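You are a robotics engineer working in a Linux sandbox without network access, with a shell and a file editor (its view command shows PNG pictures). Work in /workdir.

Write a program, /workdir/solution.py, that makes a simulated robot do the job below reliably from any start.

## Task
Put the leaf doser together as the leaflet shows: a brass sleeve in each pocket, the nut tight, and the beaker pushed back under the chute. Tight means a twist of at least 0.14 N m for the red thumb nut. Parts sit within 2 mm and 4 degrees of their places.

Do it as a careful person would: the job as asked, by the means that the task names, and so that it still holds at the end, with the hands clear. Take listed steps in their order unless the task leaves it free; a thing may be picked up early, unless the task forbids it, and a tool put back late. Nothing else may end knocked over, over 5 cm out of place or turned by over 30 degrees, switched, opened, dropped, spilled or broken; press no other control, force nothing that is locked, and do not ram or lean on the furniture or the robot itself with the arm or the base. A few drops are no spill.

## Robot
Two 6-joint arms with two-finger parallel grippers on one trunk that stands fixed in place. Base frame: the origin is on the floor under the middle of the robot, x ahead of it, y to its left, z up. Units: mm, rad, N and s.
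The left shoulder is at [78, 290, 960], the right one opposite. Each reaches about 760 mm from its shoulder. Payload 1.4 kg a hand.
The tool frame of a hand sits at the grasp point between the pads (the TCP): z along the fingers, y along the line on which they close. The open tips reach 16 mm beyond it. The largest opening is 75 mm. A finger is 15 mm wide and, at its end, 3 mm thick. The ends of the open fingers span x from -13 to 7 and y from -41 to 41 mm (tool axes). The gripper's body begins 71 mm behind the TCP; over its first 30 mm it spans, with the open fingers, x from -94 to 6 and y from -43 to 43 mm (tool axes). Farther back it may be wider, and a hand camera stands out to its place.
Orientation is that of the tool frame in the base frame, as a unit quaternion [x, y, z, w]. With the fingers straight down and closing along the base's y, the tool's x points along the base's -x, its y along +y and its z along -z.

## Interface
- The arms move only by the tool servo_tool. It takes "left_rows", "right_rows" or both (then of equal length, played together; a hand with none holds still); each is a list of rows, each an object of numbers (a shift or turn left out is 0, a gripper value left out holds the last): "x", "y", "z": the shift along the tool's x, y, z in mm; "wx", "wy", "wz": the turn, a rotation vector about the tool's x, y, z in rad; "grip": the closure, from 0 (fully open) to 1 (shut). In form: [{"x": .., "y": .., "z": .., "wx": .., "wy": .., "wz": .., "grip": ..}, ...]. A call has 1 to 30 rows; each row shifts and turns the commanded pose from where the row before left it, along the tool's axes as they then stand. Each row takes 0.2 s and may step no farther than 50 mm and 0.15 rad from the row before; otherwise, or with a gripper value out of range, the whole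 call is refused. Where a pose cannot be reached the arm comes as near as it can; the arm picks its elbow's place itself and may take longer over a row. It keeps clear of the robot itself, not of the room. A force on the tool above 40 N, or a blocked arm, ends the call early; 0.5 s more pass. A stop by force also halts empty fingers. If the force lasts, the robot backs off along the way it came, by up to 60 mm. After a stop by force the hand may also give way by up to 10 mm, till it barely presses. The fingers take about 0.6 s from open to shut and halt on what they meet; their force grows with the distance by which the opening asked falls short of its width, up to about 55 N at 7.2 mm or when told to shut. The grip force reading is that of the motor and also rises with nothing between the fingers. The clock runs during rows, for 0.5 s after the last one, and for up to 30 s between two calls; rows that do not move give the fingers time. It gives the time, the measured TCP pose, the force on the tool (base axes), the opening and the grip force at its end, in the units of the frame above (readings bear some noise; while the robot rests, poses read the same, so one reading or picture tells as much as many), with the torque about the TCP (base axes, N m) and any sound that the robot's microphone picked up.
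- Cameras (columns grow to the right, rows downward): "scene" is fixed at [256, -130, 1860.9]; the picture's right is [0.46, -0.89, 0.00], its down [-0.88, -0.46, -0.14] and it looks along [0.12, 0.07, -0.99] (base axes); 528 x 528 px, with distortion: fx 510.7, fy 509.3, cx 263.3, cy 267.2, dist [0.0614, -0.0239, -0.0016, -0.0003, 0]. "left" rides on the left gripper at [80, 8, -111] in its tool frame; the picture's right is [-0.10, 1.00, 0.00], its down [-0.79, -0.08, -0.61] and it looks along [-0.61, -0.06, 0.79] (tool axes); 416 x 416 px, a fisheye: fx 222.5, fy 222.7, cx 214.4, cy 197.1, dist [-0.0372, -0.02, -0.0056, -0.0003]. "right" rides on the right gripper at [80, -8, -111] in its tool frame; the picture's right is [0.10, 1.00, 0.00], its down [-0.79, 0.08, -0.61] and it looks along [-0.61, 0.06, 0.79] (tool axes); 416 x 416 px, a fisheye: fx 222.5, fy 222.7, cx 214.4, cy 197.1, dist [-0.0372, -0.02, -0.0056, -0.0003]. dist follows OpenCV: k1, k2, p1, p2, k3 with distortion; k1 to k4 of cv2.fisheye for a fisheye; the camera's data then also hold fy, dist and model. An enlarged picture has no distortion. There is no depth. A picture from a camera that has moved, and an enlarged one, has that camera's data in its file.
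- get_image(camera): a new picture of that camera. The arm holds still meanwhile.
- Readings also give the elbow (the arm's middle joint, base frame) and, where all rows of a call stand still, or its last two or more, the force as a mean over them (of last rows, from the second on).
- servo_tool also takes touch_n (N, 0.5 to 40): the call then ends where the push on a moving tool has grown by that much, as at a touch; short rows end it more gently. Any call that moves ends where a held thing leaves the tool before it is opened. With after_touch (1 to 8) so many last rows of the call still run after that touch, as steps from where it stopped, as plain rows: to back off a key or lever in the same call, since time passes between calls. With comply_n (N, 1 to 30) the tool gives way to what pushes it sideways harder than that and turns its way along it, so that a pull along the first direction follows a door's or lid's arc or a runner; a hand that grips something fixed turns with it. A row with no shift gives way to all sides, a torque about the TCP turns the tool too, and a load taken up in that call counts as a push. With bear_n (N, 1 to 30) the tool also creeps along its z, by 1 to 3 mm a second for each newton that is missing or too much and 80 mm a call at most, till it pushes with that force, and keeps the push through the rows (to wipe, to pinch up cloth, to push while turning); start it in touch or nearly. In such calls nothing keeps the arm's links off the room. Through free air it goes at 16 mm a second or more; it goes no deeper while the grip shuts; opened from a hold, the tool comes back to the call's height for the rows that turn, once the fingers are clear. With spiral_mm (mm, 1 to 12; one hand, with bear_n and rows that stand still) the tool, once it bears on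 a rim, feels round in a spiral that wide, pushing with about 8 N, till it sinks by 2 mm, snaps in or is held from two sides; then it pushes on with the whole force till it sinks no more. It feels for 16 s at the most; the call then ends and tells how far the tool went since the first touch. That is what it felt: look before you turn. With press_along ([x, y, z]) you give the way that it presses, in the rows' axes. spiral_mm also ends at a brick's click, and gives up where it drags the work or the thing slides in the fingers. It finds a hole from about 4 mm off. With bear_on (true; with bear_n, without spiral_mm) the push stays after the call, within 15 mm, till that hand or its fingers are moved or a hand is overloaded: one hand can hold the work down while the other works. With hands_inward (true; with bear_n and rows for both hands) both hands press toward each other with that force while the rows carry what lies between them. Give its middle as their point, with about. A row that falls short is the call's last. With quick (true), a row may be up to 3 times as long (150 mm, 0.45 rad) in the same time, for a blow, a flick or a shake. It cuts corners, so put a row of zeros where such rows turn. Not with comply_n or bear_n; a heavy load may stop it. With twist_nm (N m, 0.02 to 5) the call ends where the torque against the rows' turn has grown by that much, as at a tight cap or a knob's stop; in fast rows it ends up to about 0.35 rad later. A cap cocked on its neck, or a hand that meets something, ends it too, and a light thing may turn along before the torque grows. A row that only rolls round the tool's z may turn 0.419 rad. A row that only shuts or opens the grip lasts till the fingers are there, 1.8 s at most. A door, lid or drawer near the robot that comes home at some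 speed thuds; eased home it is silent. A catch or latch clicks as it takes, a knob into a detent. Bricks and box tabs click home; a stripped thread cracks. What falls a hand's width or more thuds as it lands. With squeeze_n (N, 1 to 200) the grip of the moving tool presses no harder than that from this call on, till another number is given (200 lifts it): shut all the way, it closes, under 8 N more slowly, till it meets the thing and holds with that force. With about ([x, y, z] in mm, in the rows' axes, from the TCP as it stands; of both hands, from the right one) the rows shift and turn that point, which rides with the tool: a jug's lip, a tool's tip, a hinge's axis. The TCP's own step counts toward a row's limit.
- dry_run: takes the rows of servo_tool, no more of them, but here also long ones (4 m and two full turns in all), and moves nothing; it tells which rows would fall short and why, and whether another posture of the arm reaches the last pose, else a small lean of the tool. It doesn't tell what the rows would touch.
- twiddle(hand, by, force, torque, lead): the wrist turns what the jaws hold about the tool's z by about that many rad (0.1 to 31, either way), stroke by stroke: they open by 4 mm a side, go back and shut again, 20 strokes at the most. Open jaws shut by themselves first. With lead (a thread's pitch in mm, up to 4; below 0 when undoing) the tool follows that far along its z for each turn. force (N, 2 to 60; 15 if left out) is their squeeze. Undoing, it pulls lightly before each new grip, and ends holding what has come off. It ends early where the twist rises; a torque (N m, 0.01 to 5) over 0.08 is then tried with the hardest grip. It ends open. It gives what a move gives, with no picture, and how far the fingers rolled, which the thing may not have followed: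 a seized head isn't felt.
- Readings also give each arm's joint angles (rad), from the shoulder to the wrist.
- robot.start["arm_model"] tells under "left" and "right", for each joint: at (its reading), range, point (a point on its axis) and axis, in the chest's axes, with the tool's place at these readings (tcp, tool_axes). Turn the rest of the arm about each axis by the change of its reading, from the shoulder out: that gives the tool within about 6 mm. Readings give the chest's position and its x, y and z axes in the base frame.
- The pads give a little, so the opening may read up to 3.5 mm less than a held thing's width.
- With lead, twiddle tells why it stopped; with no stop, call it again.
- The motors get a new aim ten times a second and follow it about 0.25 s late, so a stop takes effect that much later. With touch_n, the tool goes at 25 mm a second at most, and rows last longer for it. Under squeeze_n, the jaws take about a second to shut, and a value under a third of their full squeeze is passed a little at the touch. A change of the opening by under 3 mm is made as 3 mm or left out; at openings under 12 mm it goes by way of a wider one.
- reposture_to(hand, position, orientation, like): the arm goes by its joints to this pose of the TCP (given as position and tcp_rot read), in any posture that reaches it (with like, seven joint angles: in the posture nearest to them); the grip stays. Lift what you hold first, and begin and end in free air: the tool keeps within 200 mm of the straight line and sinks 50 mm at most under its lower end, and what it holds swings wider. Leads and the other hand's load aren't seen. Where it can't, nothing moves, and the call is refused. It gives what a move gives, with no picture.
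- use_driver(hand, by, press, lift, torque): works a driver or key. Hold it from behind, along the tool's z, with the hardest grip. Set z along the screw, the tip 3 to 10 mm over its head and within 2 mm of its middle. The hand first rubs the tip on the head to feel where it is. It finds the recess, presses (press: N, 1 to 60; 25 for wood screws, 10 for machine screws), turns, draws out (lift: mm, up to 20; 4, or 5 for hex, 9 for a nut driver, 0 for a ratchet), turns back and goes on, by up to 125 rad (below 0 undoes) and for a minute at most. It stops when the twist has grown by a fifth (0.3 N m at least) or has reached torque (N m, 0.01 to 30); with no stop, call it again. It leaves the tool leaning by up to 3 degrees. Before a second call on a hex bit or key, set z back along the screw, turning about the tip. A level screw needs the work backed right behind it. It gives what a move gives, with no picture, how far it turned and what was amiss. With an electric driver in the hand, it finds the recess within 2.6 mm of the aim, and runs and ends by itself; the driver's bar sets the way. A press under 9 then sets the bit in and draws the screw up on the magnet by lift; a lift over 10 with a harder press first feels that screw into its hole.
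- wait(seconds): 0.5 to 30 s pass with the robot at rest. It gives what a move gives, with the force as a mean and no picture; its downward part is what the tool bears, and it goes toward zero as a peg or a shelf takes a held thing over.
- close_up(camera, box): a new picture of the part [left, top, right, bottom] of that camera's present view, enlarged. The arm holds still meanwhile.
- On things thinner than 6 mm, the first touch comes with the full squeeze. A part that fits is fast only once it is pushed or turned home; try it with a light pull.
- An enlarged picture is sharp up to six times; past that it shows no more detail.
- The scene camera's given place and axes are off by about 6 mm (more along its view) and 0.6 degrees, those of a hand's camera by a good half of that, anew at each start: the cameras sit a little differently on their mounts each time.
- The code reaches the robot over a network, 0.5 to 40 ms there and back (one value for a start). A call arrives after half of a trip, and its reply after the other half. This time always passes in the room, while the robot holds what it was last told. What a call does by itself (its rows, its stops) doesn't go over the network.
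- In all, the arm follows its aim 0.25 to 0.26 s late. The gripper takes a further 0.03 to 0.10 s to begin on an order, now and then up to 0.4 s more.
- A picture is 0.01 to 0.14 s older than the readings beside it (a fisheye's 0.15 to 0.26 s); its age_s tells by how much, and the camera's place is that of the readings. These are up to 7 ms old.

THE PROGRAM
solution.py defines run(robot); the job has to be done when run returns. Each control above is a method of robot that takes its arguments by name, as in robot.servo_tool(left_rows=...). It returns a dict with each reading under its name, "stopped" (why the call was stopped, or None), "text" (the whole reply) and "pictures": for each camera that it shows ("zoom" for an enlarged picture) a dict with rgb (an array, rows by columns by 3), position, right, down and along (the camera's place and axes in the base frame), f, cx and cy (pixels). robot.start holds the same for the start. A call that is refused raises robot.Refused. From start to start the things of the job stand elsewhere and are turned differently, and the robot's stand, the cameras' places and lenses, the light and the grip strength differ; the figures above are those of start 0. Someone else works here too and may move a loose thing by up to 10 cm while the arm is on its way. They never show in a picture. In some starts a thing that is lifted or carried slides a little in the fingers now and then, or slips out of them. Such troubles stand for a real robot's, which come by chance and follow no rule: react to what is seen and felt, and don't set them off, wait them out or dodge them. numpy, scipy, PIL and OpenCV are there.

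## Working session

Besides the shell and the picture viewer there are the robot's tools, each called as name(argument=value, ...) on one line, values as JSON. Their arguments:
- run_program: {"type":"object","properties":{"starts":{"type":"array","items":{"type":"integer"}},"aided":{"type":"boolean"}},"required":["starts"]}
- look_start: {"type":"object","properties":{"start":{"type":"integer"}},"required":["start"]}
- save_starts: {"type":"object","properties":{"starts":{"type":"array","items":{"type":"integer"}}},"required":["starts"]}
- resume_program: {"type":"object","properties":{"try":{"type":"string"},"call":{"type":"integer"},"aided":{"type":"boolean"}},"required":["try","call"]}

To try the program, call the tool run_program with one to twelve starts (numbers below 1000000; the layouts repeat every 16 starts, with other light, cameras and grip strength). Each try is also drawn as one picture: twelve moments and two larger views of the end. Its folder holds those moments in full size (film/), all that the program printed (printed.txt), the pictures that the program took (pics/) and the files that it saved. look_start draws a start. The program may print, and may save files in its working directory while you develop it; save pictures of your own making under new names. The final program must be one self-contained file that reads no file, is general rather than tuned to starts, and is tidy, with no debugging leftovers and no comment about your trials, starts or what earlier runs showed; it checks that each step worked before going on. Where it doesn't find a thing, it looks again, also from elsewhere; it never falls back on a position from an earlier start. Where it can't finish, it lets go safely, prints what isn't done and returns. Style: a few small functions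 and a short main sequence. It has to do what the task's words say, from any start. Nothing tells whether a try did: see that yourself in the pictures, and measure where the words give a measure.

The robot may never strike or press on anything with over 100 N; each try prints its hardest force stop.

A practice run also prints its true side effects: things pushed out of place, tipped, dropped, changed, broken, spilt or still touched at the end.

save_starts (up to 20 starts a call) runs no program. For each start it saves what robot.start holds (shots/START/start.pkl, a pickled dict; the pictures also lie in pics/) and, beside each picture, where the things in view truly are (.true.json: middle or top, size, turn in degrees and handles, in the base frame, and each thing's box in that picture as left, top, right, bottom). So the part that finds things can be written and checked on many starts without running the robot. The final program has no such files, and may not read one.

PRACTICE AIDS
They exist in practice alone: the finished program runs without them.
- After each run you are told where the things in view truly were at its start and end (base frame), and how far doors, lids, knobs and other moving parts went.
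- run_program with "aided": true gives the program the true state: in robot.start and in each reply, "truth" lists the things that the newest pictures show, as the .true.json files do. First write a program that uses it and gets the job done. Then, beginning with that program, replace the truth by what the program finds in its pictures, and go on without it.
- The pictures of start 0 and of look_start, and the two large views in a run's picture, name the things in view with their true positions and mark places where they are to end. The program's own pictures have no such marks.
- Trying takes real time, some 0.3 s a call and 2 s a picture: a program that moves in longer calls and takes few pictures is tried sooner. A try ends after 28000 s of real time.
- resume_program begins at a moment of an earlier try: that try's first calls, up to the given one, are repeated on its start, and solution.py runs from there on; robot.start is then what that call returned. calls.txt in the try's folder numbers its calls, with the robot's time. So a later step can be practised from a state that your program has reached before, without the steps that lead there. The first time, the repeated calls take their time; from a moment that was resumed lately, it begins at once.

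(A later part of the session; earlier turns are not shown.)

```bash
cd /workdir; cat src/g_*.py src/h_*.py
```

```text
# --------------------------------------------------------------- surveying

FIXED = spread(.2, .2, .2, .001, .001, .001)
AHEAD = np.array([535, 0, BOARD_TOP])
SWEEP = [*product((-60, 140), (-150, 150, -400, 400), [0]), (0, 0, DECK_TOP)]


def scene_view(robot, camera, points):
    """One sharp picture of the part of the scene that holds the points."""
    lens = robot.start['pictures']['scene']
    size, points = np.array(lens['rgb'].shape[1::-1]), carry(inv(camera), points)
    u, side = raw_pixels(lens, points), int(300 * lens['f'] / np.median(norm(points, axis=1)))
    u = u[(u > 0).all(1) & (u < size).all(1)]
    corners = np.clip(u.min(0) + np.unique((u - u.min(0)) // (side - 6), axis=0) * (side - 6) - 3, 0, size - side)
    boxes = [(0, 0, *size)] + [(*corner, *corner + side) for corner in corners]
    whole, *tiles = (robot.close_up(camera='scene', box=[int(n) for n in box])['pictures']['zoom'] for box in boxes)
    return View(mosaic(whole, tiles))


def work_space(pose):
    return carry(pose, list(product(range(-180, 261, 20), range(-500, 501, 20), (0, 100))))


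def find_bench(wide, sharper):
    """The bench with its leaflet, from a wide sight and a sharper view of the work space; also that view, with its
    camera placed so as to agree with the bench."""
    shape, corners = SHAPES['stand and board'], np.array(list(product((-65, 65), (-70, 70), [0])))
    guesses = shift(*(AHEAD + corners).T)[:, None] @ spin(Z, np.linspace(-.2, .2, 9))
    pose = locate(wide, shape, guesses.reshape(-1, 4, 4))
    view = sharper(work_space(pose))
    C = fit([view], shape, inv(wide.camera) @ pose, spread(12, 12, 10, .012, .012, .03) + wide.doubt, wide.covers)[0]
    if agreement(view, shape, C, wide.covers) < 0.3:
        raise Trouble('the stand is not in sight')
    seen = wide.camera @ C
    bench = Bench(shift(*seen[:2, 3], BOARD_TOP) @ spin(Z, np.arctan2(seen[Y, X], seen[X, X])))
    sight = Sight(view, bench.pose @ inv(C), wide.covers)
    guesses = bench.pose @ shift(230, 0, -BOARD) @ spin(Z, np.linspace(-.7, .7, 29))
    bench.fixtures.append(Thing('leaflet', locate(sight, SHAPES['leaflet'], guesses)))
    return bench, sight


def viewpoint(arm, things, spot, distance, avoid=(), screens=()):
    """A posture, unlike those to avoid, from which the hand camera looks down on a spot past the screens."""
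    q = RANDOM.uniform((-1.2, -0.6, 0.8, -0.3, -1, -1), (1.2, 1.2, 2.4, 1.4, 1, 1), (4000, 6))
    cameras = arm.tool_at(q) @ arm.mount
    rays = spot - cameras[:, :3, 3]
    away = norm(rays, axis=1)
    sideways = norm(rays / away[:, None] - cameras[:, :3, :3] @ (0, -0.3, 0.95), axis=1)
    costs = 5 * sideways ** 2 + 4 * np.log(away / distance) ** 2 + rays[:, Z] / away
    costs += sum(np.exp(-norm(q - other, axis=1) ** 2) for other in avoid)
    k = np.argsort(costs)[:200]
    lines = spot - np.multiply.outer(np.linspace(0.1, 0.7, 13), rays[k])
    costs = costs[k] + sum(1 - (thing.distance(lines).min(0) / 25).clip(0, 1) for thing in screens)
    return q[k][np.argmin(costs + 100 * (arm.clearances(q[k], FULL_GAP, things).min(1) < 45))]


def calibrate(arm, bench):
    """Looks at the stand from several postures to learn the arm's errors afresh."""
    target, postures = Thing('stand and board', bench.pose), []
    arm.doubt = ERROR_DOUBT.copy()
    for distance in (420, 300, 300):
        postures.append(viewpoint(arm, bench.things(), bench.stand.middle, distance, postures))
        arm.travel(postures[-1], bench.things())
        if not arm.measure([arm.look(bench.stand.points, 30)], target, FIXED, bench.things()):
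            print(f'the {arm.name} camera did not make out the stand')
    arm.park(bench.things())


class Cell:
    """The robot at its bench."""

    def __init__(self, robot):
        self.robot, self.arms, self.postures, self.mishaps = robot, [], [], 0
        self.bench, self.camera = None, camera_pose(robot.start['pictures']['scene'])
        self.arms += [Arm(robot, name, self.arms) for name in SIDES]

    @contextmanager
    def clear_view(self, things):
        """Keeps the arms out of the scene camera's way; an arm ducks where that looks over its shoulder."""
        ducking = [arm for arm in self.arms if self.camera[X, 3] < -250 and self.camera[Y, 3] * arm.side > 400]
        for arm in self.arms:
            arm.park(things)
        try:
            for arm in ducking:
                arm.follow([arm.mirrored(DUCKED)])
            yield
        finally:
            for arm in ducking:
                arm.follow([arm.mirrored(PARKED)])

    def bench_from_afar(self):
        with self.clear_view([]):
            size = self.robot.start['pictures']['scene']['rgb'].shape[1::-1]
            whole = View(self.robot.close_up(camera='scene', box=[0, 0, *size])['pictures']['zoom'])
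            self.bench, sight = find_bench(Sight(whole, self.camera), lambda points: scene_view(self.robot, self.camera, points))
        self.camera = sight.camera
        return sight

    def bench_from_hand(self, arm):
        headroom = [Thing('table', shift(*AHEAD + 200 * UP))]
        self.postures.append(viewpoint(arm, headroom, AHEAD, 560, self.postures))
        arm.travel(self.postures[-1], headroom)
        wide = arm.sight(arm.look(AHEAD, 400), slop=12)
        self.bench, sight = find_bench(wide, lambda points: wide.view)
        return sight

    def get_ready(self):
        """Finds the bench, with a hand camera if the scene camera has failed, and all that is on it."""
        for arm in self.arms:
            arm.follow([arm.mirrored(READY)], FULL_GAP)
            arm.find_fingers()
            arm.park([])
        sight = self.bench_from_hand(self.arms[self.mishaps % 2]) if self.mishaps % 3 else self.bench_from_afar()
        self.bench.update(sight)
        for arm in self.arms:
            calibrate(arm, self.bench)
        for spot in carry(self.bench.pose, SWEEP):
            if self.bench.missing():
                self.inspect(spot, 170)

    def survey(self):
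        """Takes stock anew, of the parts and of the arms' errors."""
        with self.clear_view(self.bench.things()):
            view = scene_view(self.robot, self.camera, work_space(self.bench.pose))
        self.bench.update(Sight(view, self.camera))
        for arm in self.arms:
            calibrate(arm, self.bench)

    def inspect(self, spot, radius, target=None):
        """Looks at a spot with the nearer hand's camera, from a new side each time; gives the parts found."""
        arm = min(self.arms, key=lambda arm: abs(spot[Y] - 300 * arm.side))
        screens = self.bench.things(target) if target else ()
        self.postures.append(viewpoint(arm, self.bench.things(), spot, 2.1 * radius, self.postures, screens))
        try:
            arm.travel(self.postures[-1], self.bench.things(), FULL_GAP)
        except Trouble as trouble:
            print(f'looking: {trouble}')
            return []
        return self.bench.update(arm.sight(arm.look(spot, radius)), target)

    def find(self, kind):
        """A loose part of this kind that has just been seen, from close by if that can be done."""
        bench, self.postures = self.bench, []
        sweep = carry(bench.pose, SWEEP)
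        for spot in [None, *sweep, None, *sweep, None]:
            for part in sorted(bench.loose(kind), key=lambda part: abs(np.sin(tilt(part.pose))) + part.middle[X] / 1000):
                found = [other for other in self.inspect(part.middle, 125, part) if other.kind == kind]
                if found:
                    return found[0]
            self.survey() if spot is None else self.inspect(spot, 170)
        if not bench.loose(kind):
            raise Hopeless(f'the {kind} is nowhere to be seen')
        return bench.loose(kind)[0]
# ----------------------------------------------------------------- the job

NUT_SEAT, STROKE = 154.8, 1.22
# What each part goes onto, and where it then sits on that.
SEATS = {
    'chute': ('stand', [shift(-PITCH_CIRCLE, 0, DECK_TOP - 39)]),
    'wheel': ('stand', [shift(z=DECK_TOP)]),
    'sleeve': ('wheel', POCKETS),
    'cover': ('stand', [shift(z=142.4)]),
    'nut': ('stand', [shift(z=NUT_SEAT + 7.3)]),
    'hopper': ('cover', [shift(PITCH_CIRCLE, 0, 12)]),
    'lid': ('hopper', [shift(z=107.9)]),
    'beaker': ('stand', [shift(-97, 0, BASE_TOP)]),
}


def host_of(bench, kind):
    return next(thing for thing in bench.things() if thing.kind == SEATS[kind][0])


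def free_seats(bench, kind):
    """The poses on its host at which a part may end, all that look alike included."""
    host = host_of(bench, kind)
    taken = [part.pose[:3, 3] for part in bench.all(kind) if part.mounted]
    return np.concatenate([seat @ symmetries(kind) for seat in SEATS[kind][1]
                           if all(norm((host.pose @ seat)[:3, 3] - place) > 35 for place in taken)])


def is_reversed(sight, bench, part):
    """Whether the part, turned end for end, suits the picture better."""
    C, covers = inv(sight.camera) @ part.pose, sight.covered_by(bench.things(), part)
    other = fit([sight.view], part.shape, C @ end_for_end(part.kind), spread(2, 2, 2, .05, .05, .05), covers)[0]
    return agreement(sight.view, part.shape, other, covers) > agreement(sight.view, part.shape, C, covers) + 0.03


def take(arm, bench, part, hold, gap, leeway):
    """Looks at the part from close by, grips it and lifts it."""
    goal = part.pose @ hold
    arm.travel(arm.joints_for(shift(*way_back(part.kind, goal)) @ goal), bench.things(), gap)
    view = arm.look(part.points, 12)
    if not arm.measure([view], part, bench.doubt(part, 4), bench.things()):
        raise Trouble(f'the {part.kind} is not where it was')
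    if part.kind == 'nut' and abs(part.pose[Z, Z]) < 0.5 and is_reversed(arm.sight(view), bench, part):
        raise Trouble('the nut lies the other way round')
    goal = part.pose @ hold
    back = way_back(part.kind, goal)
    if not np.isfinite(effort(arm, goal[None], gap, back, bench.things(part), leeway + 2)[0]):
        raise Trouble(f'the {part.kind} cannot be gripped as planned')
    arm.approach(shift(*back / 2) @ goal, back / 2)
    for _ in range(3):
        arm.approach(goal, back)
        if norm(between(arm.tool @ shift(*PAD), goal @ shift(*PAD))[:3]) < 2.2:
            break
    arm.grip(part, shift(y=-carry(inv(arm.tool) @ goal, PAD)[0, Y]) @ inv(arm.tool) @ part.pose, squeeze_n=200)
    arm.lift()
    arm.measure_grasp([arm.look(carry(arm.tool @ arm.grasp, part.shape.points), 12)], bench.things())


def easiest(arm, bench, poses, lift):
    """Of these poses of the held part, the index of the one that the arm reaches best from above."""
    costs = effort(arm, poses @ inv(arm.grasp), arm.gap + 8, lift * UP, bench.things(arm.held), 2)
    if not np.isfinite(costs.min()):
        raise Trouble(f'the {arm.held.kind} cannot be put there as it is held')
    return costs.argmin()


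def set_down(arm, bench, places):
    part = arm.held
    poses = np.concatenate([place @ symmetries(part.kind) for place in places])
    pose = poses[easiest(arm, bench, shift(z=4) @ poses, BACK_OFF)]
    arm.travel(arm.joints_for(shift(z=BACK_OFF) @ pose @ inv(arm.grasp)), bench.things())
    arm.approach(shift(z=10) @ pose @ inv(arm.grasp), (BACK_OFF - 10) * UP)
    arm.approach(shift(z=-4) @ pose @ inv(arm.grasp), BACK_OFF * UP, free=False)
    part.pose = pose
    arm.let_go()
    arm.shift_by(way_back(part.kind, arm.tool))


def look_at_fit(arm, bench, wide=False):
    """Measures the held part and its host; gives how far the part is from its seat."""
    part, host, wide = arm.held, host_of(bench, arm.held.kind), wide or arm.held.kind == 'nut'
    part.pose = arm.tool @ arm.grasp
    views = [arm.look(np.vstack([part.points, carry(host.pose @ part.seat, part.shape.points)]), 12)]
    if wide:
        views.insert(0, arm.look(bench.stand.points[bench.stand.shape.points[:, Z] > 95]))
    arm.measure_grasp(views[::-1], bench.things())
    if wide or host is bench.stand:
        arm.measure(views, bench.stand, FIXED, bench.things())
    if host is not bench.stand:
        arm.measure(views, host, host.doubt(0.3, 0.2, 0.003, 0.05 if host.kind == 'wheel' else 0.005), bench.things())
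    part.pose = arm.tool @ arm.grasp
    return part.middle - carry(host.pose @ part.seat, part.shape.middle)[0]


def come_to(arm, bench, height, aside=(0, 0), free=True):
    """Lowers the held part to a height above its seat."""
    part = arm.held
    goal = shift(*aside, height) @ host_of(bench, part.kind).pose @ part.seat @ inv(arm.grasp)
    arm.approach(goal, min(DEPTHS[part.kind][0] + BACK_OFF - height, BACK_OFF) * UP, free)


def spindle_offset(arm, bench):
    """How far the spindle, told by the nut, is from the middle of the cover, which has play round it."""
    nut = Thing('nut', bench.pose @ shift(z=NUT_SEAT))
    middle = nut.middle
    arm.measure([arm.look(nut.points)], nut, nut.doubt(1.5, 1, .003, .01), bench.things())
    off, ray = nut.middle - middle, nut.middle - arm.camera[:3, 3]
    return bench.pose[:3, :3].T @ (off - ray * off[Z] / ray[Z]).clip(-1.2, 1.2)


def carry_over(arm, bench):
    """Carries the held part over the free seat that the arm reaches best, and anew if it has turned in the fingers."""
    part, host = arm.held, host_of(bench, arm.held.kind)
    seats, (clear, _, release) = free_seats(bench, part.kind), DEPTHS[part.kind]
    for _ in range(3):
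        grasp = arm.grasp
        seat = seats[easiest(arm, bench, shift(z=release + 4) @ host.pose @ seats, clear - release - 8 + HEADROOM)]
        arm.travel(arm.line(shift(z=clear) @ host.pose @ seat @ inv(grasp), BACK_OFF * UP)[-1], bench.things())
        part.seat = seat
        come_to(arm, bench, clear + 14)
        look_at_fit(arm, bench, wide=True)
        if norm(between(grasp, arm.grasp)[3:]) < 0.12:
            break
    if host.kind == 'cover':
        part.seat = shift(*spindle_offset(arm, bench)) @ seat


def insert(arm, bench):
    """Feels the held part into its seat and lets go."""
    part, (_, entry, release) = arm.held, DEPTHS[arm.held.kind]
    for attempt in range(12):
        come_to(arm, bench, entry + 7)
        if not attempt:
            look_at_fit(arm, bench)
        aside = 0.7 * np.sqrt(max(attempt - 1, 0)) * spin(Z, 2.4 * attempt)[:2, X]
        come_to(arm, bench, max(entry - 9, release - 3), aside, free=False)
        offset = look_at_fit(arm, bench)
        if not max(entry - 4, release + 2) < offset[Z] < entry + 11:
            break
    if offset[Z] > max(entry - 4, release + 2):
        raise Trouble(f'the {part.kind} does not go in')
    if offset[Z] > release + 2:
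        arm.shift_by((release - 4 - offset[Z]) * UP)
    arm.let_go()
    arm.shift_by(way_back(part.kind, arm.tool))


def is_seated(arm, bench, part, across, up):
    """Whether a part that has been let go is where it should be; if not, it is placed where it was last seen."""
    host, seat, postures = host_of(bench, part.kind), Thing(part.kind, part.pose), [arm.q]
    others, pose = bench.things(part), None
    for count in range(4):
        if count:
            postures.append(viewpoint(arm, bench.things(), seat.middle, 220, postures))
            with suppress(Trouble):
                arm.travel(postures[-1], bench.things(), FULL_GAP)
        views, seen = [arm.look(seat.points, 35)], Thing(part.kind, seat.pose)
        arm.measure(views, Thing(host.kind, host.pose), FIXED, bench.things(host))
        if arm.measure(views, seen, seen.doubt(2, 5, .03, .03), others):
            pose, off = seen.pose, seen.middle - seat.middle
            if norm(off[:2]) < across and off[Z] < up and tilt(inv(seat.pose) @ pose) < 0.06:
                return True
    part.pose, part.seen = seat.pose if pose is None else pose, pose is not None
    print(f'the {part.kind} is not in its place')
    return False


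def nut_height(arm, bench, nut):
    """Measures how far the nut still is above its seat."""
    (cover,) = bench.all('cover')
    views = [arm.look(np.vstack([cover.points, nut.points]), 5)]
    arm.measure(views, Thing('cover', cover.pose), FIXED, bench.things(cover))
    if not arm.measure(views, nut, nut.doubt(.3, 2, .01, .01), bench.things(), 0.25):
        raise Trouble('the nut is not on its stud')
    height = nut.pose[Z, 3] - BOARD_TOP - NUT_SEAT
    nut.pose = bench.pose @ shift(z=NUT_SEAT + height)
    return height


def twist(arm, axis, squeeze):
    """Grips the nut, turns it by one stroke or till the fingers slip, and lets go; gives the torque against the turn."""
    try:
        arm.set_gap(0, squeeze_n=squeeze)
        arm.glide(arm.joints_for(axis @ spin(Z, np.linspace(0, -STROKE, 16)[1:]) @ inv(axis) @ arm.tool))
        return arm.reply[arm.name + '_torque'][Z]
    finally:
        arm.set_gap(46)


def tighten(arms, bench):
    """Turns the nut down and then, with a firmer grip each time, until it has twice resisted more than it must."""
    (nut,), holds, yaws = bench.all('nut'), grasps('nut')[0], -angles(36)
    tools = (bench.pose @ shift(z=NUT_SEAT - 3.5) @ spin(Z, yaws) @ holds[:, None]).reshape(-1, 4, 4)
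    costs = np.array([effort(arm, tools, 46, 14 * UP, bench.things(nut)) for arm in arms]).reshape(2, -1, 36)
    a, g, k = np.unravel_index(sum(np.roll(costs, -i, 2) for i in range(8)).argmin(), costs.shape)
    arm, free, seated = arms[a], [0.05], []

    def unwinding():
        return shift(z=-3.5) @ nut.pose @ spin(Z, yaws[k] - np.linspace(STROKE, 0, 10)) @ holds[g]
    nut.pose = bench.pose @ shift(z=nut.pose[Z, 3] - BOARD_TOP)
    arm.travel(arm.line(unwinding()[-1], 30 * UP)[-1], bench.things(), 46)
    height = nut_height(arm, bench, nut)
    arm.approach(unwinding()[-1], 30 * UP, free=False)
    for count in range(60):
        with suppress(Trouble):
            (seated if height < 1 else free).append(twist(arm, bench.pose, 30 + 10 * max(0, len(seated) - 4)))
        path = arm.joints_for(unwinding())
        arm.glide(path[norm(path - arm.q, axis=1).argmin():], gap=46)
        if count % 4 == 0 or height < 2.3:
            height = nut_height(arm, bench, nut)
        if np.sum(seated - np.median(free) > (0.2 if len(seated) < 12 else 0.14)) >= 2 and height < 1:
            return arm.shift_by(BACK_OFF * UP)
    raise Trouble('the nut does not get tight')


def push_beaker(arms, bench):
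    """Pushes the beaker along the base with the fingertips until it stands in its stop."""
    (beaker,), home = bench.all('beaker'), bench.pose @ shift(0.6 - PITCH_CIRCLE, 0, BASE_TOP)
    pushes = home @ spin(Z, np.linspace(-.3, .3, 7)) @ shift(-18, 0, 20)
    pushes = (pushes[:, None] @ spin(Y, -np.radians(range(50, 76, 5))) @ DOWN @ shift(5, 0, -14.3)).reshape(-1, 4, 4)

    def back():
        return (beaker.pose - home)[:3, 3] * (1, 1, 0) - 11 * home[:3, X]
    for _ in range(3):
        costs = np.array([effort(arm, pushes, 24, back(), bench.things(beaker)) for arm in arms])
        a, k = np.unravel_index((costs + 10 * (pushes[:, :3, Y] @ back() / norm(back())) ** 2).argmin(), costs.shape)
        arm, end = arms[a], pushes[k]
        arm.travel(arm.joints_for(shift(*back() + 20 * UP) @ end), bench.things(), 24)
        views = [arm.look(beaker.points, 50)]
        arm.measure(views, bench.stand, FIXED, bench.things())
        if not arm.measure(views, beaker, beaker.doubt(2, 0.3, .003, .01), bench.things()):
            break
        way = -back() / norm(back())
        arm.approach(shift(*back()) @ end, 20 * UP)
        arm.shift_by((end - arm.tool)[:3, 3] + 8 * way + 4 * UP)
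        arm.shift_by(20 * UP - 50 * way)
        beaker.pose = home
        if is_seated(arm, bench, beaker, 1.8, 3):
            return
        if not beaker.seen or norm(between(home, beaker.pose)[1:3]) > 7:
            break
    beaker.mounted = False
    raise Trouble('the beaker does not reach its stop')
```

```bash
cd /workdir; cat src/i_*.py; cat dev/hook.py dev/x_job.py; cat dev/cfg.txt
```

```text
def free_hand(cell, arm):
    """Backs off after a mishap and puts down what is still between the fingers."""
    with suppress(Trouble):
        if not arm.parked:
            arm.shift_by(30 * UP)
    if arm.held and arm.gap > 1.5:
        set_down(arm, cell.bench, stages(cell.arms, cell.bench, arm.held))
    elif arm.held:
        middle = carry(arm.tool, PAD)
        arm.held.pose = shift(*middle[0, :2], cell.bench.level(middle)[0])
        arm.let_go()


def mount(cell, kind):
    """Gets one part of this kind onto its seat, by way of the table where no single grip will do."""
    bench, part = cell.bench, None
    for _ in range(6):
        host, leeway = host_of(bench, kind), min(0.6 * cell.mishaps, 3)
        part = part if part and part.seen else cell.find(kind)
        part, arm, hold, gap, stops = plan(cell.arms, bench, part, host.pose @ free_seats(bench, kind), leeway)
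        take(arm, bench, part, hold, gap, leeway)
        if stops:
            set_down(arm, bench, stops)
            part.seen = False
            continue
        try:
            carry_over(arm, bench)
            insert(arm, bench)
        except Trouble as trouble:
            if part.seat is None or arm.held and arm.gap > 1.5:
                raise
            print(trouble)
            free_hand(cell, arm)
        part.pose = host.pose @ part.seat
        part.mounted = is_seated(arm, bench, part, 7, 2.5)
        if part.mounted:
            return
        cell.mishaps += 1
    raise Trouble(f'the {kind} does not get to its place')


def persist(cell, action):
    """Does a step; after a mishap it frees the hands and tries again."""
    cell.mishaps = 0
    while cell.mishaps < 10:
        try:
            for arm in cell.arms if cell.mishaps else ():
                free_hand(cell, arm)
            if cell.bench and cell.mishaps in (4, 7):
                cell.survey()
            return action()
        except Trouble as trouble:
            print(trouble)
            cell.mishaps += 1
    raise Hopeless('that went wrong too often')


def steps(cell):
    """The leaflet's steps, by name."""
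    def put(kind):
        return f'put the {kind} in place', lambda: mount(cell, kind)

    def push_back():
        if cell.bench.loose('beaker') or not cell.bench.all('beaker'):
            mount(cell, 'beaker')
        push_beaker(cell.arms, cell.bench)
    return [('find the bench', cell.get_ready), *map(put, ['chute', 'wheel', *['sleeve'] * 5, 'cover', 'nut']),
            ('tighten the nut', lambda: tighten(cell.arms, cell.bench)), *map(put, ['hopper', 'lid']),
            ('push the beaker back', push_back)]


def run(robot):
    cell = Cell(robot)
    left = steps(cell)
    try:
        while left:
            persist(cell, left[0][1])
            left.pop(0)
    except (Hopeless, robot.Refused) as reason:
        print(reason)
    for arm in cell.arms if cell.bench else ():
        with suppress(Trouble, robot.Refused):
            free_hand(cell, arm)
            arm.park(cell.bench.things())
    print('not done: ' + '; '.join(name for name, _ in left) if left else 'the doser is put together')
import sys, pickle, os, time; sys.path.insert(0,'/workdir/dev')
np.set_printoptions(precision=1,suppress=True,linewidth=200)
cv2.setNumThreads(1)
class Spy:
    def __init__(s,robot): s.r=robot; s.start=robot.start; s.Refused=robot.Refused; s.n=0; s.log=[]
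    def __getattr__(s,name):
        if name.startswith('__'): raise AttributeError(name)
        def f(**kw):
            r=getattr(s.r,name)(**kw); s.n+=1; DEV['n']=s.n
            s.log.append((s.n,name,kw,{k:v for k,v in r.items() if k not in('pictures','arm_model')}|{'cam':camera_pose(p) for p in r.get('pictures',{}).values()}))
            if r.get('stopped'): say('STOP',r['stopped'])
            return r
        return f
DEV=dict(n=0,k=0,out=[],t=time.process_time())
def say(*a):
    with open('log.txt','a') as f: print('%3d'%DEV['n'],*a,file=f)
def six(e): return np.r_[e[:3],np.degrees(e[3:])]
_fit,_agree=fit,agreement
def fit(views,shape,prior,doubt,covers=()):
    r=_fit(views,shape,prior,doubt,covers); DEV['fit']=(views,shape,prior,doubt,covers,r); return r
def shot(tag):
    views,shape,prior,doubt,covers,(C,H,q)=DEV['fit']; a=_agree(views[0],shape,C,covers); DEV['k']+=1
    say('  fit',tag,'%.2f'%a,six(between(prior,C)),'sd',six(np.sqrt(np.diag(doubt))),'->',six(np.sqrt(np.diag(inv(H+inv(doubt))))))
    os.makedirs('fits',exist_ok=True); name='fits/%03d_%03d_%s'%(DEV['n'],DEV['k'],tag.replace(' ','_'))
    v=views[-1]; im=np.clip(v.rgb,0,255).astype(np.uint8).copy()
    for x,y in outline(v,shape,C,covers,200)[1]: cv2.circle(im,(int(x*16),int(y*16)),12,(0,255,0),-1,cv2.LINE_AA,4)
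    cv2.putText(im,'%d %s %.2f'%(DEV['n'],tag,a),(4,18),0,.6,(255,255,0),2,cv2.LINE_AA); cv2.imwrite(name+'.jpg',im[...,::-1])
    names={id(s):k for k,s in SHAPES.items()}
    pickle.dump(dict(views=[dict(jpg=cv2.imencode('.png',np.clip(v.rgb,0,255).astype(np.uint8))[1],f=v.f,cx=v.centre[0],cy=v.centre[1]) for v in views],kind=names.get(id(shape),'fingers'),prior=prior,doubt=doubt,C=C,H=H,covers=[(names.get(id(s),'fingers'),T) for s,T in covers],**DEV.get('arm',{})),open(name+'.pkl','wb'))
def _wrap(name,tag):
    f=getattr(Arm,name)
    def g(self,*a,**k):
        DEV['arm']=dict(side=self.side,q=self.q,gap=self.gap,mount=self.mount,aim=self.aim,held=self.held and self.held.kind)
        t=tag(self,*a)
        try: return f(self,*a,**k)
        finally: shot(self.name[0]+' '+t)
    setattr(Arm,name,g)
_wrap('measure',lambda s,v,t,*a:t.kind[:6]); _wrap('measure_grasp',lambda s,*a:'held '+s.held.kind); _wrap('find_fingers',lambda s:'fingers')
def freeze(obj,path):
    class P(pickle.Pickler):
        def persistent_id(s,o):
            if isinstance(o,Spy): return 'ROBOT'
            if isinstance(o,Shape): return next((k for k,v in SHAPES.items() if v is o),None)
            if isinstance(o,type) and o.__name__ in globals() and globals()[o.__name__] is o: return 'class '+o.__name__
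            if isinstance(o,View): return 'view'
    P(open(path,'wb')).dump(obj)
def thaw(path,robot=None):
    class U(pickle.Unpickler):
        def persistent_load(s,k): return robot if k=='ROBOT' else None if k=='view' else globals()[k[6:]] if k.startswith('class ') else SHAPES[k]
    return U(open(path,'rb')).load()

_app=Arm.approach
def _approach(self,goal,back,free=True):
    _app(self,goal,back,free); say('  app',(self.tool-goal)[:3,3],'q',(self.q-self.joints_for(goal))*1000,'F',self.reply[self.name+'_contact_force'])
Arm.approach=_approach

def describe(p): return '%s %s tilt %.0f az %.0f'%(p.kind,p.middle.round(),np.degrees(tilt(p.pose)),np.degrees(np.arctan2(p.pose[1,2],p.pose[0,2])))
_update=Bench.update
def _upd(self,sight,target=None):
    t=time.process_time(); before=[(p.kind,p.pose,p.mounted,p is target) for p in self.parts]; r=_update(self,sight,target); DEV['k']+=1
    say('update %.0fs'%(time.process_time()-t),target and describe(target),'->','; '.join(describe(p)+' %.2f'%p.score for p in r),'missing',[k for k in COUNTS if len(self.all(k))<COUNTS[k]])
    os.makedirs('fits',exist_ok=True); name='fits/%03d_%03d_update'%(DEV['n'],DEV['k']); v=sight.view; im=np.clip(v.rgb,0,255).astype(np.uint8).copy()
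    pickle.dump(dict(png=cv2.imencode('.png',im)[1],f=v.f,cx=v.centre[0],cy=v.centre[1],camera=sight.camera,covers=[T for s,T in sight.covers],before=before,bench=self.pose,leaflet=self.fixtures[-1].pose),open(name+'.pkl','wb'))
    for p in self.parts:
        for x,y in outline(v,p.shape,inv(sight.camera)@p.pose,(),120)[1]: cv2.circle(im,(int(x*16),int(y*16)),12,(0,255,0) if p in r else (0,255,255),-1,cv2.LINE_AA,4)
    cv2.putText(im,'%d'%DEV['n'],(4,18),0,.6,(255,255,0),2,cv2.LINE_AA); cv2.imwrite(name+'.jpg',im[...,::-1]); return r
Bench.update=_upd
_plan=plan
def plan(arms,bench,part,seats,m):
    t=time.process_time(); part,arm,hold,gap,stage=r=_plan(arms,bench,part,seats,m)
    say('plan',part.kind,arm.name,'pitch %.0f'%np.degrees(np.arccos(-hold[2,2])),'gap',gap,'stage',len(stage),stage and describe(Thing(part.kind,stage[0])),'%.0fs'%(time.process_time()-t)); return r
_take=take
def take(arm,bench,part,hold,gap,lw):
    _take(arm,bench,part,hold,gap,lw); say('taken',arm.gap,six(between(hold,inv(arm.grasp))))
_judge=Bench.judge
def _jd(self,sight,part,mask):
    part.score=_judge(self,sight,part,mask); return part.score
Bench.judge=_jd
def _log(name,fmt):
    f=globals()[name]
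    def g(*a,**k):
        r=f(*a,**k); say(*fmt(r,*a,**k)); return r
    globals()[name]=g
_log('look_at_fit',lambda r,arm,bench,wide=False:('HIGH' if wide else 'LOOK',r))
_log('is_seated',lambda r,arm,bench,part,*a:('END',part.kind,r))
_log('nut_height',lambda r,*a:('NUT %.2f'%r,))
_log('twist',lambda r,arm,axis,sq:('twist',sq,r))
_log('spindle_offset',lambda r,*a:('SPINDLE',r))
_log('set_down',lambda r,*a:('SET',))
def print(*a,**k):
    import builtins
    builtins.print(*a,**k)
    if not k and DEV['n']: say('PRINT',*a)
def run(robot):
    robot=Spy(robot); cfg=eval(open('/workdir/dev/cfg.txt').read())
    try:
        if robot.start.get('time_s',1)>0:
            DEV['n']=robot.n=cfg['call']; folder='/workdir/runs/'+cfg['run']
            robot.start=pickle.load(open(folder+'/start.pkl','rb')); cell,done=thaw(folder+'/state%d.pkl'%cfg['call'],robot)
            for arm in cell.arms: arm.hand=make_hand(arm.side)
        else: cell,done=Cell(robot),0
        pickle.dump(robot.start,open('start.pkl','wb'))
        for name,action in steps(cell)[done:cfg['until']]:
            freeze((cell,done),'state%d.pkl'%robot.n); say('=====',name,done,'%.0f'%time.process_time()); done+=1
            persist(cell,action)
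        freeze((cell,done),'state%d.pkl'%robot.n)
        for arm in cell.arms: free_hand(cell,arm); arm.park(cell.bench.things())
        print('DONE')
    finally:
        pickle.dump(robot.log,open('log.pkl','wb'))
dict(run='',call=0,until=99)
```

```bash
cd /workdir; ls runs | tail -15; ls runs/039* | head -30; cat dev/t_why.py dev/t_env.py
```

```text
037_start140
038_start130
038_start134
038_start138
038_start140
039_start108
039_start116
039_start138
039_start144
039_start147
039_start149
039_start151
039_start153
039_start154
039_start155
runs/039_start108:
calls.txt
film
film.png
fits
log.pkl
log.txt
pics
printed.txt
solution.py
start.pkl
state0.pkl
state102.pkl
state135.pkl
state156.pkl
state176.pkl
state207.pkl
state232.pkl
state255.pkl
state279.pkl
state39.pkl
state430.pkl
state458.pkl
state480.pkl
state512.pkl
state81.pkl

runs/039_start116:
calls.txt
film
import sys; a=sys.argv[1:]
exec(open('/workdir/dev/sol.py').read()); exec(open('/workdir/dev/hook.py').read())
cell,done=thaw('/workdir/runs/%s/state%s.pkl'%(a[0],a[1])); B=cell.bench; kind=a[2]; x,y,az=map(float,a[3:6])
part=B.loose(kind)[0]; part.pose=shift(x,y,730)@spin(Z,np.radians(az))@lying(kind); arm=cell.arms[int(y<0)]; print(describe(part),B.pose[:3,3],'errors',arm.errors[:6]*1000,arm.errors[18:])
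holds,gaps,awk=grasps(kind); S=symmetries(kind); tools=((part.pose@S)[:,None]@holds).reshape(-1,4,4); G=np.tile(gaps,len(S))
q0=arm.joints_for(tools); q1=arm.joints_for(shift(z=42)@tools); sl=np.minimum(slack(q0),slack(q1)); things=B.things(part)+[Thing(kind,part.pose)]
rows=[]
for k in np.flatnonzero(sl>-.02):
    R=[(arm.clearances(q0[k][None],G[k:k+1],[t])[0]+.2*arm.radii) for t in things]; j=np.argmin([r.min() for r in R]); i=R[j].argmin()
    rows.append((min(sl[k]*100-3,R[j].min()),'hold %d sym %d slack %.3f q %s room %.1f %s sphere %s z-axis %s'%(k%len(holds),k//len(holds),sl[k],q0[k].round(2).tolist(),R[j].min(),things[j].kind,arm.hand[min(i,len(arm.hand)-1),:4].round(),tools[k][:3,2].round(2).tolist())))
for r in sorted(rows,reverse=True)[:8]: print(r[1])
import sys; a=sys.argv[1:]
exec(open('/workdir/dev/sol.py').read()); exec(open('/workdir/dev/hook.py').read())
cell,done=thaw('/workdir/runs/035_start116/state163.pkl'); B=cell.bench; arm=cell.arms[0]; arm.errors[:]=0; things=[B.table]
for kind in a or COUNTS:
    R=[shift(-SHAPES[kind].middle[X])]
    if kind=='cover': R=[spin(Z,t)@R[0] for t in angles(4)]
    if kind in FLANKS: R+=[spin(Z,t)@lying(kind) for t in angles(16)[:5 if kind=='sleeve' else 9]]
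    out=[]
    for T in R:
        lo,hi=520,800
        while hi-lo>3:
            d=(lo+hi)/2; P=shift(60+d,300,730)@T
            if np.isfinite(at_rest([arm],Thing(kind,P),P,things,1.8)[0].min()): lo=d
            else: hi=d
        out.append(int(lo))
    print(kind,out,flush=True)
```

```bash
cd /workdir; grep -v ' fit \| app ' runs/039_start138/log.txt | awk '/put the nut/{f=1} f' | cut -c1-170 | head -70; python3 dev/t_env.py nut
```

```text
278 ===== put the nut in place 9 208
280 update 5s nut [ 766. -365.  745.] tilt 89 az 9 -> nut [ 756. -373.  745.] tilt 88 az -170 0.54 missing []
280 PRINT no way to grip the nut
283 update 0s nut [ 756. -373.  745.] tilt 88 az -170 ->  missing ['nut']
298 update 3s None -> nut [ 765. -365.  745.] tilt 90 az 8 0.60 missing []
318 update 0s nut [ 765. -365.  745.] tilt 90 az 8 ->  missing ['nut']
320 update 0s None ->  missing ['nut']
323 update 0s None ->  missing ['nut']
326 update 0s None ->  missing ['nut']
329 update 0s None ->  missing ['nut']
332 update 0s None ->  missing ['nut']
336 update 0s None ->  missing ['nut']
340 update 4s None -> nut [ 773. -367.  745.] tilt 90 az -172 0.45 missing []
342 update 5s nut [ 773. -367.  745.] tilt 90 az -172 -> nut [ 769. -362.  745.] tilt 89 az -170 0.51 missing []
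342 PRINT no way to grip the nut
345 update 1s nut [ 769. -362.  745.] tilt 89 az -170 -> nut [ 769. -363.  745.] tilt 89 az -169 0.49 missing []
345 PRINT no way to grip the nut
348 update 2s nut [ 769. -363.  745.] tilt 89 az -169 -> nut [ 768. -366.  745.] tilt 88 az -170 0.62 missing []
348 PRINT no way to grip the nut
363 update 3s None -> nut [ 765. -365.  745.] tilt 90 az 9 0.59 missing []
383 update 4s nut [ 765. -365.  745.] tilt 90 az 9 -> nut [ 767. -367.  745.] tilt 89 az -175 0.48 missing []
383 PRINT no way to grip the nut
386 update 2s nut [ 767. -367.  745.] tilt 89 az -175 -> nut [ 767. -369.  745.] tilt 89 az -171 0.51 missing []
386 PRINT no way to grip the nut
389 update 0s nut [ 767. -369.  745.] tilt 89 az -171 ->  missing ['nut']
404 update 4s None -> nut [ 765. -365.  745.] tilt 90 az 8 0.58 missing []
424 update 3s nut [ 765. -365.  745.] tilt 90 az 8 -> nut [ 759. -362.  745.] tilt 89 az -169 0.50 missing []
424 plan hopper right pitch 36 gap 40 stage 1 hopper [ 616. -524.  762.] tilt 71 az 90 6s
433 taken 3.1 [-0.1  1.3  1.7  1.2  2.8 -0.3]
438 SET
440 update 3s nut [ 759. -362.  745.] tilt 89 az -169 -> nut [ 765. -368.  746.] tilt 88 az -172 0.64 missing []
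440 PRINT no way to grip the nut
455 update 13s None -> nut [ 765. -365.  745.] tilt 89 az 8 0.63; hopper [ 612. -527.  761.] tilt 71 az 98 0.53 missing []
476 update 2s nut [ 765. -365.  745.] tilt 89 az 8 -> nut [ 771. -363.  745.] tilt 88 az -172 0.57 missing []
476 PRINT no way to grip the nut
479 update 2s nut [ 771. -363.  745.] tilt 88 az -172 -> nut [ 773. -369.  745.] tilt 89 az -171 0.65 missing []
479 PRINT no way to grip the nut
482 update 3s nut [ 773. -369.  745.] tilt 89 az -171 -> nut [ 782. -369.  745.] tilt 90 az 7 0.56 missing []
482 PRINT no way to grip the nut
nut [710, 723, 727, 710, 703, 716, 701, 679, 708, 708]
```

```bash
cd /workdir; cat dev/fm.py; python3 dev/fm.py 039_start138 340 482 300 update | tail -2
```

```text
import sys,glob,cv2,numpy as np
# fm.py run from to [size] : montage of fit overlays
run,a,b=sys.argv[1],int(sys.argv[2]),int(sys.argv[3]); size=int(sys.argv[4]) if len(sys.argv)>4 else 300; pat=sys.argv[5] if len(sys.argv)>5 else ''
F=[f for r in sorted(glob.glob('/workdir/runs/'+run)) for f in sorted(glob.glob(r+'/fits/*%s*.jpg'%pat)) if a<=int(f.split('/')[-1].split('_')[0])<=b]
n=min(len(F),1500//size); I=[cv2.resize(cv2.imread(f),(size,size),interpolation=cv2.INTER_AREA) for f in F[:n*(1300//size)]]; I+=[0*I[0]]*(-len(I)%n)
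cv2.imwrite('/workdir/pics/a.png',np.vstack([np.hstack(I[i:i+n]) for i in range(0,len(I),n)])); print(len(F))
15
```

View /workdir/pics/a.png

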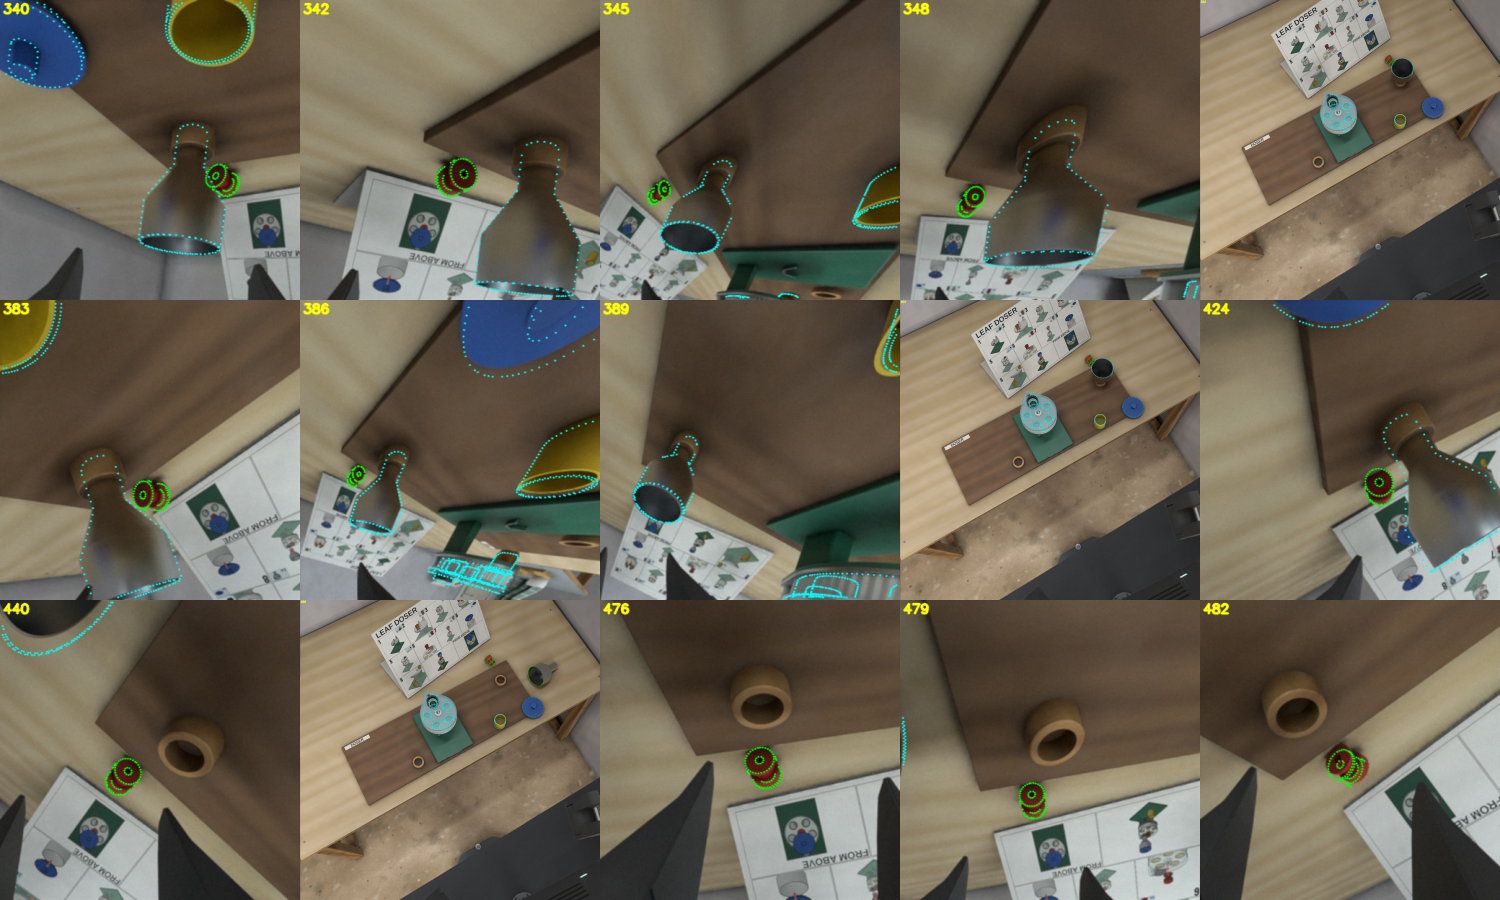

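```bash
cd /workdir; cat dev/t_upd.py; cat dev/t_flip.py; cat dev/ed.py
```

```text
# t_upd.py RUN:call[:kind] ... replays Bench.update
import sys,glob,pickle,time
exec(open('/workdir/dev/sol.py').read()); np.set_printoptions(precision=1,suppress=True,linewidth=200); cv2.setNumThreads(1)
def describe(p): return '%s %s tilt %.0f az %.0f'%(p.kind,p.middle.round(),np.degrees(tilt(p.pose)),np.degrees(np.arctan2(p.pose[1,2],p.pose[0,2])))
def load(f):
    d=pickle.load(open(f,'rb')); v=View(dict(rgb=cv2.imdecode(d['png'],1),f=d['f'],cx=d['cx'],cy=d['cy']))
    s=Sight(v,d['camera'],[(make_fingers(75),T) for T in d['covers']],3 if d['covers'] else 0); b=Bench(d['bench']); b.fixtures.append(Thing('leaflet',d['leaflet'])); t=None
    for k,T,m,tg in d['before']:
        p=Thing(k,T); p.mounted=m; b.parts.append(p); t=p if tg else t
    return s,b,t
if __name__=='__main__':
  ims=[]
  for a in sys.argv[1:]:
    run,call,kind=a.split(':'); s,b,t=load(glob.glob('/workdir/runs/%s/fits/%03d_*update.pkl'%(run,int(call)))[0])
    t0=time.time(); r=b.update(s,t); print(a,'%.0fs'%(time.time()-t0),t and describe(t),'->',[describe(p) for p in r])
    im=s.view.rgb.copy(); J=sorted(b.judged.get(kind,[]),key=lambda p:-p[0])
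    for sc,p in J[:5]: print('   %.2f'%sc,describe(p),b.fits_in(p))
    for (sc,p),c in zip(J,((0,255,0),(255,0,0))):
        for x,y in outline(s.view,p.shape,inv(s.camera)@p.pose)[1]: cv2.circle(im,(int(x),int(y)),1,c,-1)
    m=cv2.inRange(s.colours(b.board),*np.array(COLOURS[kind],np.float32).T.copy())
    ims.append(np.vstack([cv2.resize(im,(450,450)),cv2.resize(np.dstack([m]*3),(450,450))]))
  cv2.imwrite('/workdir/pics/a.png',np.hstack(ims)[...,::-1])
import sys,glob,pickle,re
__name__='x'; exec(open('/workdir/dev/t_upd.py').read())
for run in sorted(glob.glob('/workdir/runs/0[23]*')):
    for l in open(run+'/log.txt') if glob.glob(run+'/log.txt') else ():
        m=re.match(r' *(\d+) update \S+ (nut|chute) .*-> .*\2 \[[^\]]*\] tilt (\d+)',l)
        if m and 60<int(m[3])<120:
            f=glob.glob(run+'/fits/%03d_*update.pkl'%int(m[1]))
            if not f: continue
            s,b,t=load(f[0]); b.update(s,t); J=sorted(b.judged[m[2]],key=lambda p:-p[0]); fl=[sc for sc,p in J if p.pose[:3,2]@J[0][1].pose[:3,2]<-.5]
            out='%s %s %s update %.2f flipped %.2f'%(run[14:],m[1],m[2],J[0][0],max(fl+[0]))
            for g in sorted(glob.glob(run+'/fits/*_%s.pkl'%m[2])):
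                n=int(g.split('/')[-1].split('_')[0])
                if int(m[1])<n<int(m[1])+14:
                    d=pickle.load(open(g,'rb')); V=[View(dict(rgb=cv2.imdecode(v['jpg'],1),f=v['f'],cx=v['cx'],cy=v['cy'])) for v in d['views']]
                    sh=SHAPES[m[2]]; cov=[(make_fingers(d['gap']) if k=='fingers' else SHAPES[k],T) for k,T in d['covers']]
                    F=d['C']@shift(z=2*sh.middle[Z])@spin(X,np.pi); C=fit(V,sh,F,spread(2,2,2,.05,.05,.05),cov)[0]
                    out+=' | %s %.2f vs %.2f'%('held' if 'held' in g else 'take',agreement(V[0],sh,d['C'],cov),agreement(V[0],sh,C,cov))
            print(out)
def sub(f,a,b):
    f='/workdir/src/'+[n for n in __import__('os').listdir('/workdir/src') if n.startswith(f+'_')][0]
    s=open(f).read(); assert s.count(a)==1,(f,a,s.count(a)); open(f,'w').write(s.replace(a,b))
```

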